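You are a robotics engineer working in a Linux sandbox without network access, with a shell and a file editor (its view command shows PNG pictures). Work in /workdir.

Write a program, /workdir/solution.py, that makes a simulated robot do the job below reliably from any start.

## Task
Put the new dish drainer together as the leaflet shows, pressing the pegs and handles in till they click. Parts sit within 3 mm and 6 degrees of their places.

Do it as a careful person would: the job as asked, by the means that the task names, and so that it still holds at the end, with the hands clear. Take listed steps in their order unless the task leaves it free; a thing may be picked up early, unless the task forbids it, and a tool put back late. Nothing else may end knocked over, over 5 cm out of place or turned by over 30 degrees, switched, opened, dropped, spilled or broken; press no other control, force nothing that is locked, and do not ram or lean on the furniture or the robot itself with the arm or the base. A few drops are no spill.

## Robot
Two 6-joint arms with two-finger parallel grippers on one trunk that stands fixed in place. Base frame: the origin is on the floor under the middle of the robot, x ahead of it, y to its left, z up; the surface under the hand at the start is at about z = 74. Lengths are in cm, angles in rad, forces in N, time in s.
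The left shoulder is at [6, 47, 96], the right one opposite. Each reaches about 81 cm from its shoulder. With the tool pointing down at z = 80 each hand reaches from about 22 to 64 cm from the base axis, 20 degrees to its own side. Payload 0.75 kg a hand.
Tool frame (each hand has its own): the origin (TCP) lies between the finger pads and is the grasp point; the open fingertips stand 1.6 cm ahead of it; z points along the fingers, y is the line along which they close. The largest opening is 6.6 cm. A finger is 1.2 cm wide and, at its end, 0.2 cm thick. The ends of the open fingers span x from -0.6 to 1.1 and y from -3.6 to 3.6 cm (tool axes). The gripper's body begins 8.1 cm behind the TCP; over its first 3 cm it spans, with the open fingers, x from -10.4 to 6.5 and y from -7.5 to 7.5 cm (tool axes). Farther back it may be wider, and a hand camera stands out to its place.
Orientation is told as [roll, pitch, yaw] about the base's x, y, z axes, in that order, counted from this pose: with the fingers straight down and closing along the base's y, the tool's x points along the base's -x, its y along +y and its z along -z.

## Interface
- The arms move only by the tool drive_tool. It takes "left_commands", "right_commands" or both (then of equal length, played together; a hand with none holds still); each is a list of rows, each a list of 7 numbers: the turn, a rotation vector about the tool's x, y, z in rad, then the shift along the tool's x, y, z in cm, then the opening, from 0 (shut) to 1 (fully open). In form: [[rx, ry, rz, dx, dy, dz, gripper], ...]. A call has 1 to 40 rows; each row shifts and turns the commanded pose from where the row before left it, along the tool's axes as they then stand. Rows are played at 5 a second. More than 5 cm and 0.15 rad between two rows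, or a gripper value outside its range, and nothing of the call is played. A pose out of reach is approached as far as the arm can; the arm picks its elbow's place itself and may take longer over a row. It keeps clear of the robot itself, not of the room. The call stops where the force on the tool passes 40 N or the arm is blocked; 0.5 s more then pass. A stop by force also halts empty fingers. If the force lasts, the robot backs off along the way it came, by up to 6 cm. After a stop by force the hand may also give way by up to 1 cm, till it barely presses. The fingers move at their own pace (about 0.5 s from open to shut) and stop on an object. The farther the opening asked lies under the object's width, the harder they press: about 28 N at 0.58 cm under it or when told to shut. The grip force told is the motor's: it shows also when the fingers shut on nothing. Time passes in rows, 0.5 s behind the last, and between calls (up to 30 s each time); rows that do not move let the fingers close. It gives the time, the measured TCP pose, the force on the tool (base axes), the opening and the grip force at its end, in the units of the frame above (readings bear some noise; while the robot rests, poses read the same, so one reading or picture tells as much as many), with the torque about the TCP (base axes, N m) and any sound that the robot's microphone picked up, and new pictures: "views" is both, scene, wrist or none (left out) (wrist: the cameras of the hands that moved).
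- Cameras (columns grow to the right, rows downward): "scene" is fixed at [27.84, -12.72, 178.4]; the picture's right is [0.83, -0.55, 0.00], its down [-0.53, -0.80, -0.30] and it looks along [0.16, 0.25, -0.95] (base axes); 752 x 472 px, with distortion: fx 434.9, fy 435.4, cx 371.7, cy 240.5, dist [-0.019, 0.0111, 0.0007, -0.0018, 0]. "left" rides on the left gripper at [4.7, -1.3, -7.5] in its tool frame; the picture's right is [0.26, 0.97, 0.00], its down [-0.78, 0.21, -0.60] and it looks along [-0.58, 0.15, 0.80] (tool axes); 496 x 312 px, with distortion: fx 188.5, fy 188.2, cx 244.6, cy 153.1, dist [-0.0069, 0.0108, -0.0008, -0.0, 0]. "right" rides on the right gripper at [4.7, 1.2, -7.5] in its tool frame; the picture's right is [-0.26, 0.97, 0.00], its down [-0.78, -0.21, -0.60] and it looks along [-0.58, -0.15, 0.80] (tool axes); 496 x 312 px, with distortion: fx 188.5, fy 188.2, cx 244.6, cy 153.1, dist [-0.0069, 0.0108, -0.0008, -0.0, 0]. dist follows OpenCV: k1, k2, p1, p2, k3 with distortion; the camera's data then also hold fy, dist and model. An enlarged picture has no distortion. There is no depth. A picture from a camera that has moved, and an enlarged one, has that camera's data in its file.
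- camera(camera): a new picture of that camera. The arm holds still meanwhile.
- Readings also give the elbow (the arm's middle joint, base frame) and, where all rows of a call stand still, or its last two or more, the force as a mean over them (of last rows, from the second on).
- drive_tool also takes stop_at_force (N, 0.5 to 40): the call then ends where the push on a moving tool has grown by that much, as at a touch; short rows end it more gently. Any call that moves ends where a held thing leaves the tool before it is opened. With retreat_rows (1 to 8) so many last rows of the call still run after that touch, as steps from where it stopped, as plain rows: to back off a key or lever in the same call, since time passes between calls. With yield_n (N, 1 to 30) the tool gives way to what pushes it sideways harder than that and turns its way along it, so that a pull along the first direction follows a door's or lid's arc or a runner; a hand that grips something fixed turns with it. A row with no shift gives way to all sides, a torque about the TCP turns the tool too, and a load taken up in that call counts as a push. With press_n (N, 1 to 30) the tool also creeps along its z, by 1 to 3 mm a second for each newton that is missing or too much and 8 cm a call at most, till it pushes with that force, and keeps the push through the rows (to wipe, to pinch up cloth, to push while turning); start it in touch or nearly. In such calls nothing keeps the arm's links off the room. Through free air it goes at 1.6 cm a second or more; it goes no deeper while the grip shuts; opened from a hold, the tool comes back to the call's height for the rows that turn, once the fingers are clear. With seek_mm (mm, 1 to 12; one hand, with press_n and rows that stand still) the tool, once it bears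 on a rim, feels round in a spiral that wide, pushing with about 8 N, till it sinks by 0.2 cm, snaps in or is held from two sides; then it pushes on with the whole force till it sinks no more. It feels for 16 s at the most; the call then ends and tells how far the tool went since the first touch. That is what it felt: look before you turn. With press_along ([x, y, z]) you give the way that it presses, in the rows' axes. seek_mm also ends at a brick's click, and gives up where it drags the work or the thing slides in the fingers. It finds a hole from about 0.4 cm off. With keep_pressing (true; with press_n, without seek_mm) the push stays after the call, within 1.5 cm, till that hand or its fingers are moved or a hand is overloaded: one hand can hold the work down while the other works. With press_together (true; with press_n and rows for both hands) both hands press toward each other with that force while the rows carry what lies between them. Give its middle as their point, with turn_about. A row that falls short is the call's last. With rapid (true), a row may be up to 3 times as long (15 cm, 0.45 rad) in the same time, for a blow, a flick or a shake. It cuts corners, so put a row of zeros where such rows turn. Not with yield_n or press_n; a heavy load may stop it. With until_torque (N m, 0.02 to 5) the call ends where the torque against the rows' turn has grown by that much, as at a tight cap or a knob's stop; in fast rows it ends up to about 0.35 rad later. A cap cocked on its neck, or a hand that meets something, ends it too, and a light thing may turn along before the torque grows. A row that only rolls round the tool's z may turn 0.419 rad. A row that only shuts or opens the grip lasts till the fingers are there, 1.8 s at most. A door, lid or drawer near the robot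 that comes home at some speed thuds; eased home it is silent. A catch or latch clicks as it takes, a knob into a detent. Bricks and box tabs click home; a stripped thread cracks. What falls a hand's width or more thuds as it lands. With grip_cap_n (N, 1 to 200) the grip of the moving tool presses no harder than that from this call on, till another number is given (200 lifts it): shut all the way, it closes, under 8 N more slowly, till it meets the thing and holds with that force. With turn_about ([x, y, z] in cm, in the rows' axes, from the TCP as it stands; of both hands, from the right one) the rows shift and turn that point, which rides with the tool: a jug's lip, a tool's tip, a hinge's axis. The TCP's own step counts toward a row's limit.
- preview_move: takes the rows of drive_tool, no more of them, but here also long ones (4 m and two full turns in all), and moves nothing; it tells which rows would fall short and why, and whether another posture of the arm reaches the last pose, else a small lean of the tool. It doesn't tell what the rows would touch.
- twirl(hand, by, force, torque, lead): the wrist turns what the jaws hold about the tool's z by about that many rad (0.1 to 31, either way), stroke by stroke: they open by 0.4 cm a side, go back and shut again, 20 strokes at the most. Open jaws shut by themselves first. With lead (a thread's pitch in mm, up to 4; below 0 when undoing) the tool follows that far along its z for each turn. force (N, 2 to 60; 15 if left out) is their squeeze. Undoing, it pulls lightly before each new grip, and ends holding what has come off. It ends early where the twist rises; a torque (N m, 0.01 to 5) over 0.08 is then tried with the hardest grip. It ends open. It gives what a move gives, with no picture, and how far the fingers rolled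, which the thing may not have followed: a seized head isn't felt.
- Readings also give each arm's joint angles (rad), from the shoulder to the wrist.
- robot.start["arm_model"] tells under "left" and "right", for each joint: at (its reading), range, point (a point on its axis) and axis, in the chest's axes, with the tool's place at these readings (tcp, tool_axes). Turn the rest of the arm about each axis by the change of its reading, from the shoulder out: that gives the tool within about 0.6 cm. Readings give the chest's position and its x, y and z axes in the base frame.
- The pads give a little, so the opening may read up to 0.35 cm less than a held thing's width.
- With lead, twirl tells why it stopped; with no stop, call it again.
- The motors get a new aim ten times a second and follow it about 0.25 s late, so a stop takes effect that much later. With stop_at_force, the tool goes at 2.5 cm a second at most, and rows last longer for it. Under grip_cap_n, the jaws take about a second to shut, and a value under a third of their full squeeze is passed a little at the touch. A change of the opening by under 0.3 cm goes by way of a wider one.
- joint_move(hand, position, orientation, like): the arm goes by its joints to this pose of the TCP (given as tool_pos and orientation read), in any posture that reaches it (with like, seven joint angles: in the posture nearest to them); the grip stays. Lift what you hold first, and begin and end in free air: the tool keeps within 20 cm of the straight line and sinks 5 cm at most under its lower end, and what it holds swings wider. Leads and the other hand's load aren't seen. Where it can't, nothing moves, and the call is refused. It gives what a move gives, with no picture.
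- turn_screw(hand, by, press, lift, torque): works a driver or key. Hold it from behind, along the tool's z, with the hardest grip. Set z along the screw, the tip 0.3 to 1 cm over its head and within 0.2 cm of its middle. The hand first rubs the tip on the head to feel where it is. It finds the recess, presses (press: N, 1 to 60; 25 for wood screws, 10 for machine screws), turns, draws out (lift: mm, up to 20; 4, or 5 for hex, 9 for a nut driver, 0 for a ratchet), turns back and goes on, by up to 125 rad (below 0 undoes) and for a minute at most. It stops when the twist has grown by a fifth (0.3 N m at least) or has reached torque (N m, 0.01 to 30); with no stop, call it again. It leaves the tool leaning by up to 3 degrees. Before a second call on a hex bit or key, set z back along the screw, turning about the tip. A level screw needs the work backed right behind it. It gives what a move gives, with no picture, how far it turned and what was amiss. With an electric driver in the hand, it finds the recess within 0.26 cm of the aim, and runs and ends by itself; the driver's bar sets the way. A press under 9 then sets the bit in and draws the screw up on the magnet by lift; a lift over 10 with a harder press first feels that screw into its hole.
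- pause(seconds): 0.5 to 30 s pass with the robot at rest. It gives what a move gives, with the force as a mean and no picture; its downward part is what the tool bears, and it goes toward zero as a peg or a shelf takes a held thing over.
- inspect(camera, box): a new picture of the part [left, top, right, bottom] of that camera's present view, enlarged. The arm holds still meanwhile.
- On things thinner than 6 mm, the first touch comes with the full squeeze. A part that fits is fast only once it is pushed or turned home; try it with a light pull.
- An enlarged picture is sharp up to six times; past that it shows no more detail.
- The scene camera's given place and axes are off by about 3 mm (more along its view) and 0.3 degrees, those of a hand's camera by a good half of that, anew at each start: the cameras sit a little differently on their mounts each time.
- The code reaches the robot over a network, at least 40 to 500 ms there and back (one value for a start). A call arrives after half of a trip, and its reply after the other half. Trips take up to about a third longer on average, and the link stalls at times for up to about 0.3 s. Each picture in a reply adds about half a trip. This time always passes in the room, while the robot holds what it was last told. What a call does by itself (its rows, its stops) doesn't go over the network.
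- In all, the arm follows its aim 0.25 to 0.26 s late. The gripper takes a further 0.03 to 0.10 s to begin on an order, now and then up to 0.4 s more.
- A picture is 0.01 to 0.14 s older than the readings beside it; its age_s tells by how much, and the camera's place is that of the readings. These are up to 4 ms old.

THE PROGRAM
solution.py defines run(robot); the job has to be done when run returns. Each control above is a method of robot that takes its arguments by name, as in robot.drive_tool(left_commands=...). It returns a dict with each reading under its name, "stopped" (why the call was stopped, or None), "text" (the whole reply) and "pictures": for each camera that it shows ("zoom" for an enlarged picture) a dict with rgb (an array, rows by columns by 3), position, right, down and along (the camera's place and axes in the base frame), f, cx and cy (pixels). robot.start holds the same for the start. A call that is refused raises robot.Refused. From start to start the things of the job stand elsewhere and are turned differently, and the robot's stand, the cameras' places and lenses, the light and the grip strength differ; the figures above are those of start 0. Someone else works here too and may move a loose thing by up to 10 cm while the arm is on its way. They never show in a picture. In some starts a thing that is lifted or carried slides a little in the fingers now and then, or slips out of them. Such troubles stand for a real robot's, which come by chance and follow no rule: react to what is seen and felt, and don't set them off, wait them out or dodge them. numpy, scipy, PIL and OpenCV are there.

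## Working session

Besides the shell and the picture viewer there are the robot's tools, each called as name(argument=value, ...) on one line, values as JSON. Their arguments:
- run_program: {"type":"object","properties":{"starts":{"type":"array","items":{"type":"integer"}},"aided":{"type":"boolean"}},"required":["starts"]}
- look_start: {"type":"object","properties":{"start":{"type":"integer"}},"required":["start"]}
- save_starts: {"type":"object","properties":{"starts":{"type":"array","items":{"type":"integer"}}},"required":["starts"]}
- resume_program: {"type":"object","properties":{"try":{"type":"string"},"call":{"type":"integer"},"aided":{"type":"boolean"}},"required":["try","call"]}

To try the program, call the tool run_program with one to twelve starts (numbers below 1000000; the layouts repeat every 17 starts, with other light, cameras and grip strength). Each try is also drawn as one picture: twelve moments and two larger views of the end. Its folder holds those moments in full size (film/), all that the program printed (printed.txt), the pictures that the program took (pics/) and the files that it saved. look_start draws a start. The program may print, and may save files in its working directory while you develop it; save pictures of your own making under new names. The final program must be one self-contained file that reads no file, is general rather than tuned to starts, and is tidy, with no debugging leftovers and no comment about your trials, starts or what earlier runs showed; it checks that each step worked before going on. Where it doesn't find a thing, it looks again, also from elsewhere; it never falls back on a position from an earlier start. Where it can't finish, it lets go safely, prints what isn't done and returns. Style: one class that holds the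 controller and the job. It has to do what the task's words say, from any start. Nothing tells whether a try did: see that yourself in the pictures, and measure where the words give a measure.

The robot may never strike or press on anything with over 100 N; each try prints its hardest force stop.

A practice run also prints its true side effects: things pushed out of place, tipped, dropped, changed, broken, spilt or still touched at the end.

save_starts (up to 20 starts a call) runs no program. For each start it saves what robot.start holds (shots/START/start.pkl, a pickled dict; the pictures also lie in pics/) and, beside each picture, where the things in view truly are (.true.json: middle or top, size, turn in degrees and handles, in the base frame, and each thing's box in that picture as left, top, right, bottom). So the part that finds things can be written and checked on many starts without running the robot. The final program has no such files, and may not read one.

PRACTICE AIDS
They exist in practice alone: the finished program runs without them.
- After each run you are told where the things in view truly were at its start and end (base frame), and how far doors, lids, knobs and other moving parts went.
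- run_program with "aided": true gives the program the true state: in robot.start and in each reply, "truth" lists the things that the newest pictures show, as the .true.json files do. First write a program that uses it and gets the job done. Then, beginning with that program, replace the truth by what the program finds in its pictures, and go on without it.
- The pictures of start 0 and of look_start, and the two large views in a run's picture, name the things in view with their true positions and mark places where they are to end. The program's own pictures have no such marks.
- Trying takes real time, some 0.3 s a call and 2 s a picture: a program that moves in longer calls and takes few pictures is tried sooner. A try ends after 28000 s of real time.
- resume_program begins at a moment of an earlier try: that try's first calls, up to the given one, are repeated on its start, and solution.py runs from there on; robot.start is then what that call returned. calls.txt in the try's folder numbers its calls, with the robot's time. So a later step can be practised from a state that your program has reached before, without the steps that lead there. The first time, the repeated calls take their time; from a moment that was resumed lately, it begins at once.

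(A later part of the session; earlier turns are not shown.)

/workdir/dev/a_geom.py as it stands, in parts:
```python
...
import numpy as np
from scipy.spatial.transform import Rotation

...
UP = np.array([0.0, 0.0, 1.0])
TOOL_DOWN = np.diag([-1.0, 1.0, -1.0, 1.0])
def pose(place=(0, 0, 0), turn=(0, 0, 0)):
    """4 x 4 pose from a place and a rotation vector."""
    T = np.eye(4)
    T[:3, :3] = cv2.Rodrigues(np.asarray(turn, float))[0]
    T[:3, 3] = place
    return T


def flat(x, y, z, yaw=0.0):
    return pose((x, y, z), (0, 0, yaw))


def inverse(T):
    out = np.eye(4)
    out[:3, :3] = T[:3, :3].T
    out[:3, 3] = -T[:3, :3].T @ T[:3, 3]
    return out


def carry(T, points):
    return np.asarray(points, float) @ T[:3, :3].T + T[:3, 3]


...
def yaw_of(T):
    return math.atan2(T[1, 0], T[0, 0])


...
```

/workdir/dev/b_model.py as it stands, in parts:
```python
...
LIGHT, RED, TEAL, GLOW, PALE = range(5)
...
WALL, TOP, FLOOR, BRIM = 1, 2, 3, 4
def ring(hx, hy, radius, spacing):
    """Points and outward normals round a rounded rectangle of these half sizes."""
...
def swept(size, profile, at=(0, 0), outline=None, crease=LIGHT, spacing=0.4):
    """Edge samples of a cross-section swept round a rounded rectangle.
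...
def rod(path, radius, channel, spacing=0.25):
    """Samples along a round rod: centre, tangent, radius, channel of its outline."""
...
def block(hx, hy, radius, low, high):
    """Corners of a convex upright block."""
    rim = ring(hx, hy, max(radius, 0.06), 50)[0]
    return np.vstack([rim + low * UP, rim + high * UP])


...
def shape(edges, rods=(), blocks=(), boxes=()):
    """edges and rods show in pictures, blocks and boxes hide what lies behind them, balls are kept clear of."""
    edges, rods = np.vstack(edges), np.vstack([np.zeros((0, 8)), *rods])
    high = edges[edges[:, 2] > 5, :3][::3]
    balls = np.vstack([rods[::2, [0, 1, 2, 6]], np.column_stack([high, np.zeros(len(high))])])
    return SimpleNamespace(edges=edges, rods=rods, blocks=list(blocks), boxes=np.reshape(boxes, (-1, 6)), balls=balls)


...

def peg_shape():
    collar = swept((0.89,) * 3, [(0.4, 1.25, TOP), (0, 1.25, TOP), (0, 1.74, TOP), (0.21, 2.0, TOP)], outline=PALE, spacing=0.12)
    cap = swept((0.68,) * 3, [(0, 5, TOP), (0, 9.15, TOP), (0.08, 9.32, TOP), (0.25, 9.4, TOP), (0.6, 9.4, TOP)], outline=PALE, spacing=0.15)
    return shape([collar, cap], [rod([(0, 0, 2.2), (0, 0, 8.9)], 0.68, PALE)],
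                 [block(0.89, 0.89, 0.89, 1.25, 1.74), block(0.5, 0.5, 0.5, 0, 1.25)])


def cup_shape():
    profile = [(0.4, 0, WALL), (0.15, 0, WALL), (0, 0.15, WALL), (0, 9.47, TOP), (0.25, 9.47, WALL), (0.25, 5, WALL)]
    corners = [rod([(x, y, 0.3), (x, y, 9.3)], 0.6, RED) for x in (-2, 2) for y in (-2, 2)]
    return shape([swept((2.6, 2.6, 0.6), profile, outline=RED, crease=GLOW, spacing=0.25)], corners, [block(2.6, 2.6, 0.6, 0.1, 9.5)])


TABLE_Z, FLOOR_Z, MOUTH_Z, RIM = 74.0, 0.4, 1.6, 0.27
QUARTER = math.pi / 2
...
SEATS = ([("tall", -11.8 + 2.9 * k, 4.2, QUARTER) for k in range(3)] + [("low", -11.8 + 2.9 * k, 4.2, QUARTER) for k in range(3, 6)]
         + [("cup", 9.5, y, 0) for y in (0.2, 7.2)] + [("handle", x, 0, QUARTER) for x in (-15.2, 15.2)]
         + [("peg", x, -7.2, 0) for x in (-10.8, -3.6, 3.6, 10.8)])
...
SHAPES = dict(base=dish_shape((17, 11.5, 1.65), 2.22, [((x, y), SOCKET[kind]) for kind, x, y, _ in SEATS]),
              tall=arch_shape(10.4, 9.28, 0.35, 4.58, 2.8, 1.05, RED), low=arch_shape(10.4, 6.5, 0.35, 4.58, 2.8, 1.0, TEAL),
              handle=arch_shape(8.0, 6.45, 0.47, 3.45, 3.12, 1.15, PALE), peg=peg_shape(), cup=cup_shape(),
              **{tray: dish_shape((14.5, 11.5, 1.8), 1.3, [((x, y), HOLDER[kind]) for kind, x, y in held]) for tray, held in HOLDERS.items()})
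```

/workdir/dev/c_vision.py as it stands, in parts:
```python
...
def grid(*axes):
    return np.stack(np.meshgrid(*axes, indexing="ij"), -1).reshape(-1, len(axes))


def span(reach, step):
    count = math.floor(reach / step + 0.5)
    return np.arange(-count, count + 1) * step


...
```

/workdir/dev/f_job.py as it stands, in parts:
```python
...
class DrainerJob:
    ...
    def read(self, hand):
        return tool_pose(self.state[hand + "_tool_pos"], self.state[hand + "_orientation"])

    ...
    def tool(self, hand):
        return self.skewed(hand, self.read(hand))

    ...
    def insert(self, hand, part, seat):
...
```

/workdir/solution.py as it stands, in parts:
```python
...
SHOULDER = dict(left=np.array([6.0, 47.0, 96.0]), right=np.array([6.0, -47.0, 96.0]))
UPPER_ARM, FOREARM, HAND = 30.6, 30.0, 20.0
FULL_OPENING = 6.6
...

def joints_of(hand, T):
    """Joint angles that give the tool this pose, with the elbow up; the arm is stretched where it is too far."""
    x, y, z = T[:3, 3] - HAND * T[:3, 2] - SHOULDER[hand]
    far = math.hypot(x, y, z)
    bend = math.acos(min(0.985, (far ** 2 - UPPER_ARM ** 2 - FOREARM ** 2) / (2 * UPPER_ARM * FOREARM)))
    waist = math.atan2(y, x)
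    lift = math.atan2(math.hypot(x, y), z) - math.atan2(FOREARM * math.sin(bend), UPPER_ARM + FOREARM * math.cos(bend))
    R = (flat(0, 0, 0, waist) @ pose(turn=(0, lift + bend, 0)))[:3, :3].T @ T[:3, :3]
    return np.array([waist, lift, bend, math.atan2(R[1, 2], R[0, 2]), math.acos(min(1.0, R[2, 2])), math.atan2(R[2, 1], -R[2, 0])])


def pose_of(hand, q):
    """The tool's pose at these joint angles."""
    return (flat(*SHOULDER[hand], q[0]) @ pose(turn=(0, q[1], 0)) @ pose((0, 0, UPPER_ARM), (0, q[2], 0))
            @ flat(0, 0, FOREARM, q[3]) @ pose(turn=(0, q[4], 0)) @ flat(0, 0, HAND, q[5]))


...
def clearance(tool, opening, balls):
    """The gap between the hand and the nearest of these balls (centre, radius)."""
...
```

```bash
cd /workdir; cp -r dev dev_bak1; python - <<'E'
import re
p='dev/d_arm.py'; s=open(p).read()
a=s.index('def joints_of'); b=s.index('def pose_of')
s=s[:a]+'''def wrist_of(hand, T):
    """The wrist's place from the shoulder, for one tool pose or an array of them."""
    return T[..., :3, 3] - HAND * T[..., :3, 2] - SHOULDER[hand]


def joints_of(hand, T):
    """Joint angles (first axis) that give the tool this pose, with the elbow up; the arm is stretched where it is too far."""
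    x, y, z = np.moveaxis(wrist_of(hand, T), -1, 0)
    far = np.minimum(np.sqrt(x * x + y * y + z * z), STRETCHED)
    bend = np.arccos((far ** 2 - UPPER_ARM ** 2 - FOREARM ** 2) / (2 * UPPER_ARM * FOREARM))
    waist = np.arctan2(y, x)
    lift = np.arctan2(np.hypot(x, y), z) - np.arctan2(FOREARM * np.sin(bend), UPPER_ARM + FOREARM * np.cos(bend))
    c, s, down, out = (a[..., None] for a in (np.cos(waist), np.sin(waist), np.cos(lift + bend), np.sin(lift + bend)))
    ahead, aside = c * T[..., 0, :3] + s * T[..., 1, :3], c * T[..., 1, :3] - s * T[..., 0, :3]
    under, along = down * ahead - out * T[..., 2, :3], out * ahead + down * T[..., 2, :3]
    return np.array([waist, lift, bend, np.arctan2(aside[..., 2], under[..., 2]), np.arccos(np.clip(along[..., 2], -1, 1)),
                     np.arctan2(along[..., 1], -along[..., 0])])


def strain(hand, T, margin=0.0):
    """A cost that is below 1 where the arm reaches the pose with room to spare."""
    q = joints_of(hand, T)
    far = np.linalg.norm(wrist_of(hand, T), axis=-1) + margin
    shares = [(far - 54) / 5, (30 - far) / 4, (abs(q[5]) - 2.3) / 0.5, (abs(q[3]) - 0.9) / 0.5, (0.8 - q[4]) / 0.4, (q[4] - 1.85) / 0.25]
    return np.max(shares, axis=0).clip(0) ** 4


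'''+s[b:]
s=s.replace('UPPER_ARM, FOREARM, HAND = 30.6, 30.0, 20.0','UPPER_ARM, FOREARM, HAND, STRETCHED = 30.6, 30.0, 20.0, 59.6')
s=s.replace('''    near = balls[np.abs(balls[:, :3] - tool[:3, 3]).max(1) < 20]''','''    near = balls[np.abs(balls[:, :3] - tool[:3, 3]).max(1) < 18]''')
open(p,'w').write(s)
p='dev/b_model.py'; s=open(p).read()
a=s.index('def peg_shape'); b=s.index('def cup_shape')
s=s[:a]+'''def peg_shape():
    collar = swept((0.88,) * 3, [(0.4, 1.25, TOP), (0, 1.25, TOP), (0, 1.74, TOP), (0.2, 2.0, TOP)], outline=PALE, spacing=0.12)
    cap = swept((0.6,) * 3, [(0, 5, TOP), (0, 9.1, TOP), (0.08, 9.27, TOP), (0.25, 9.35, TOP), (0.55, 9.35, TOP)], outline=PALE, spacing=0.15)
    return shape([collar, cap], [rod([(0, 0, 2.2), (0, 0, 8.9)], (0.68, 0.6), PALE)],
                 [block(0.88, 0.88, 0.88, 1.25, 1.74), block(0.5, 0.5, 0.5, 0, 1.25)])


'''+s[b:]
open(p,'w').write(s)
E
cat > dev/e_zplan.py <<'E'


# ---------------------------------------------------------------- grasps

# Per kind: height of the grip on the part, its width there, the opening to come with and the one to let go with.
GRIP = dict(tall=(8.95, 0.7, 2.8, 1.3), low=(6.15, 0.7, 2.8, 1.2), handle=(6.0, 0.9, 3.0, 1.6), peg=(7.2, 1.2, 3.4, 2.4), cup=(7.4, 5.2, 6.6, 6.1))
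# Parts travel this far above their seats.
CARRY = 10.9


def grasps(kind):
    """Tool poses in the part's frame by style and turn, and a cost for each style. The tool leans with its camera's side down."""
    count = dict(peg=12, cup=4).get(kind, 2)
    styles = grid([0, 0.2, 0.36, 0.5, 0.64], [0, -0.12, 0.12] if count == 2 else [0])
    poses = [[flat(0, 0, GRIP[kind][0], 2 * math.pi * k / count) @ pose((0 if kind == "peg" else -2.4 * lean, 0, 0), (roll, 0, 0))
              @ pose(turn=(0, -lean, 0)) @ TOOL_DOWN @ pose((-0.25, 0, -0.7)) for k in range(count)] for lean, roll in styles]
    return np.array(poses), 0.5 * styles[:, 0] + 12 * styles[:, 0] ** 4 + np.abs(styles[:, 1])


GRASPS = {kind: grasps(kind) for kind in GRIP}

# The base is moved by a grip across its rim and an empty socket: tool pose in the base's frame, width and cost.
HOLDS = [(flat(x, y, 0.75, turn + flip) @ pose((0, 0, 0.6 * lean), (0, -lean, 0)) @ TOOL_DOWN @ pose((-0.25, 0, -1.6)), width, lean)
         for x, y, turn, width in [(x, -8.875, 0, 5.25) for kind, x, _, _ in SEATS if kind == "peg"] + [(x, 0, QUARTER, 2.8) for x in (-15.6, 15.6)]
         for flip in (0, math.pi) for lean in (0, 0.35)]


def seat_pose(seat):
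    _, x, y, turn = seat
    return flat(x, y, FLOOR_Z, turn)


def balls_of(things):
    """Balls (centre, radius) that cover the upper parts of these things (kind, pose)."""
    return np.vstack([np.zeros((0, 4))] + [np.column_stack([carry(T, SHAPES[kind].balls[:, :3]), SHAPES[kind].balls[:, 3]]) for kind, T in things])


def crowding(kind, T, opening, balls):
    """For each grasp of a part at T, a cost for the hand's coming near the balls."""
    gaps = np.array([[clearance(T @ G, opening, balls) for G in row] for row in GRASPS[kind][0]])
    return (np.maximum(1.2 - gaps, 0) / 0.9) ** 2 + 20 * (gaps < 0)


def reaching(hand, kind, T, margin=0.0):
    """For each grasp of a part at T (or of each of an array), a cost for reaching over it."""
    tools = T[..., None, None, :, :] @ GRASPS[kind][0]
    tools[..., 2, 3] += CARRY
    return strain(hand, tools, margin)


# ---------------------------------------------------------------- where the base should stand

SHIFT_STEP, TURN_STEP, TURNS = 1.25, math.pi / 24, 48
NEVER = 1e4


def at_cells(image, points):
    """A map's values under the points."""
    i = np.clip((points[..., 0] - MAP_X[0]) / CELL + 0.5, 0, len(MAP_X) - 1).astype(int)
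    j = np.clip((points[..., 1] - MAP_Y[0]) / CELL + 0.5, 0, len(MAP_Y) - 1).astype(int)
    return image[i, j]


def gaps_to(T, half, radius):
    """How far each cell of the map lies outside a rounded rectangle."""
    out = np.abs(carry(inverse(T), grid(MAP_X, MAP_Y, [0]))[:, :2]) - half + radius
    return (np.linalg.norm(out.clip(0), axis=1) + out.max(1).clip(None, 0) - radius).reshape(len(MAP_X), -1)


def height_map(balls, trays):
    """For each cell, the height that the hand has to stay above."""
    heights = np.zeros((len(MAP_X), len(MAP_Y)), np.float32)
    for T in trays:
        heights[gaps_to(T, (14.5, 11.5), 1.8) < 0.2] = TABLE_Z + 1.5
    for x, y, z, radius in balls[np.argsort(balls[:, 2])]:
        centre = round((y - MAP_Y[0]) / CELL), round((x - MAP_X[0]) / CELL)
        cv2.circle(heights, centre, round((radius + 1.3) / CELL), z + radius + 0.8, -1)
    return heights


def bumps(tools, opening, heights):
    """Which of the tool poses put the hand under the heights."""
    out = opening / 2
    points = np.vstack([grid([0.25], [-out - 0.3, out + 0.3], [1.5]), grid([-1.3, 1.8], [-out - 1.3, out + 1.3], [-1.3]),
                        grid([-2.4, 0, 2.9], [-out - 4.4, -out - 2, out + 2, out + 4.4], [-4.1]), grid([-2.7, 3.2], span(7.5, 2.5), [-6.5]),
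                        grid([6.7], span(3.4, 2.2), [-6.4]), grid([6.5], span(7.5, 2.5), [-8.1])])
    points = points @ np.swapaxes(tools[:, :3, :3], 1, 2) + tools[:, None, :3, 3]
    return (points[..., 2] < at_cells(heights, points)).any(1)


def base_lattice(base, gaps, cups, edge):
    """The poses that the base can take: poses, the present one's number, pairs of neighbours, the cost of each such move and of each pose."""
    xs, ys = base[0, 3] + span(30, SHIFT_STEP), base[1, 3] + span(30, SHIFT_STEP)
    xs = xs[(xs >= min(edge + 9, base[0, 3])) & (xs <= max(edge + 30, base[0, 3]))]
    cells = grid(xs, ys, yaw_of(base) + TURN_STEP * np.arange(TURNS))
    poses = np.tile(np.eye(4), (len(cells), 1, 1))
    poses[:, :3, :3] = Rotation.from_rotvec(cells[:, 2:] * UP).as_matrix()
    poses[:, :3, 3] = cells * [1, 1, 0] + TABLE_Z * UP
    outlines = ring(17, 11.5, 1.65, 2.5)[0][:, :2] @ np.swapaxes(poses[:, :2, :2], 1, 2) + cells[:, None, :2]
    gap = at_cells(gaps, outlines).min(1)
    here = np.argmin(np.abs(poses - base).sum((1, 2)))
    free = gap >= min(-0.6, gap[here])
    number = np.where(free, np.cumsum(free) - 1, -1).reshape(len(xs), len(ys), TURNS)
    toll = 1 + np.maximum(1.2 - gap[free], 0) ** 2 + 1.5 * (at_cells(cups, outlines[free]).min(1) < 2)
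    padded, pairs, costs = np.pad(number, ((1, 1), (1, 1), (0, 0)), constant_values=-1), [], []
    for i, j, k in grid(*[[-1, 0, 1]] * 3)[14:]:
        other = np.roll(padded, (i, j, k), (0, 1, 2))[1:-1, 1:-1]
        both = (number >= 0) & (other >= 0)
        pairs.append(np.column_stack([number[both], other[both]]))
        costs.append(0.012 * math.hypot(SHIFT_STEP * i, SHIFT_STEP * j, 14 * TURN_STEP * k) * toll[pairs[-1]].sum(1))
    overhang = np.maximum(edge - outlines[free, :, 0].min(1), 0)
    return SimpleNamespace(poses=poses[free], here=number.ravel()[here], pairs=np.vstack(pairs), costs=np.concatenate(costs), gap=gap[free], overhang=overhang)


def hold_graph(lattice, heights, straight):
    """Nodes: each pose of the base, free and then in each hold that a hand can have on it. Links: taking hold, letting go and dragging."""
    count = len(lattice.poses)
    holds, states, links = [(None, -1)], [np.arange(count)], []
    for hand in SHOULDER:
        for k, (G, width, lean) in enumerate(HOLDS):
            tools = straight(hand, lattice.poses @ G)
            cost = strain(hand, tools, 1.0)
            able = np.flatnonzero(cost < 1)
            able = able[~bumps(tools[able], width, heights)]
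            node = np.full(count, -1)
            node[able] = sum(map(len, states)) + np.arange(len(able))
            tools[:, 2, 3] += CARRY
            ends = able[~bumps(lattice.poses[able] @ G, width + 1.3, heights)]
            ends_cost = 0.6 + lean + cost[ends] + strain(hand, tools[ends], -2.0)
            pairs = node[lattice.pairs]
            both = (pairs >= 0).all(1)
            links += [np.column_stack([ends, node[ends], ends_cost, np.full(len(ends), k)]),
                      np.column_stack([pairs[both], lattice.costs[both] * (1 + cost[lattice.pairs[both, 0]]), np.full(both.sum(), k)])]
            holds += [(hand, k)]
            states.append(able)
    return SimpleNamespace(links=np.vstack(links), state=np.concatenate(states), hold=np.repeat(np.arange(len(holds)), list(map(len, states))), holds=holds)


def after_drags(graph, costs, filled):
    """The least cost of each pose if the base may first be dragged, with these seats filled; and the node from which each node is reached."""
    balls = balls_of([(seat[0], seat_pose(seat)) for seat in filled])
    usable = np.array([clearance(G, width + 1.3, balls) > 0.6 and all(math.dist(seat[1:3], G[:2, 3]) > 3 for seat in filled) for G, width, _ in HOLDS])
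    a, b, cost, _ = graph.links[usable[graph.links[:, 3].astype(int)]].T
    source, known, cost = len(graph.state), np.flatnonzero(costs < NEVER), cost * (1 + len(filled) / 14)
    matrix = csr_matrix((np.r_[cost, cost, costs[known] + 1], (np.r_[a, b, np.full(len(known), source)], np.r_[b, a, known])), (source + 1,) * 2)
    least, before = dijkstra(matrix, indices=source, return_predecessors=True)
    return least[: len(costs)] - 1, before


def cheapest_course(lattice, graph, steps, filled, seating):
    """The drags and seatings that finish the job. steps: for each, the orders (seat, part) it may be done in; seating gives their costs by pose."""
    costs, history = np.where(np.arange(len(lattice.poses)) == lattice.here, 0, np.inf), []
    for orders in steps:
        first, tried = after_drags(graph, costs, filled), []
        for order in orders:
            done, trail = list(filled), []
            for seat, part in order:
                if not trail:
                    mine, before = first
                elif seat[0] in ("tall", "low"):
                    before = None
                else:
                    mine, before = after_drags(graph, mine, done)
                mine = mine + seating(seat, part, done)
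                done.append(seat)
                trail.append((seat, part, before))
            tried.append((mine, trail))
        costs, filled = np.min([mine for mine, _ in tried], axis=0), done
        history.append(tried)
    costs = costs + 0.3 * np.maximum(lattice.overhang - 1, 0)
    node, course = int(np.argmin(costs)), []
    total = costs[node]
    for tried in history[::-1] if total < NEVER else []:
        for seat, part, before in min(tried, key=lambda option: option[0][node])[1][::-1]:
            course.append(SimpleNamespace(seat=seat, part=part, path=[]))
            while before is not None and before[node] < len(graph.state):
                held, node = graph.hold[node], before[node]
                if graph.hold[node] and not held:
                    hand, k = graph.holds[graph.hold[node]]
                    course.append(SimpleNamespace(seat=None, hand=hand, hold=HOLDS[k], path=[]))
                if graph.hold[node]:
                    course[-1].path.insert(0, lattice.poses[graph.state[node]])
    return course[::-1], total
E
python - <<'E'
p='/workdir/dev/a_geom.py'; s=open(p).read()
s=s.replace('from scipy.spatial.transform','from scipy.sparse import csr_matrix\nfrom scipy.sparse.csgraph import dijkstra\nfrom scipy.spatial.transform')
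open(p,'w').write(s)
E
```

```text
(no output)
```

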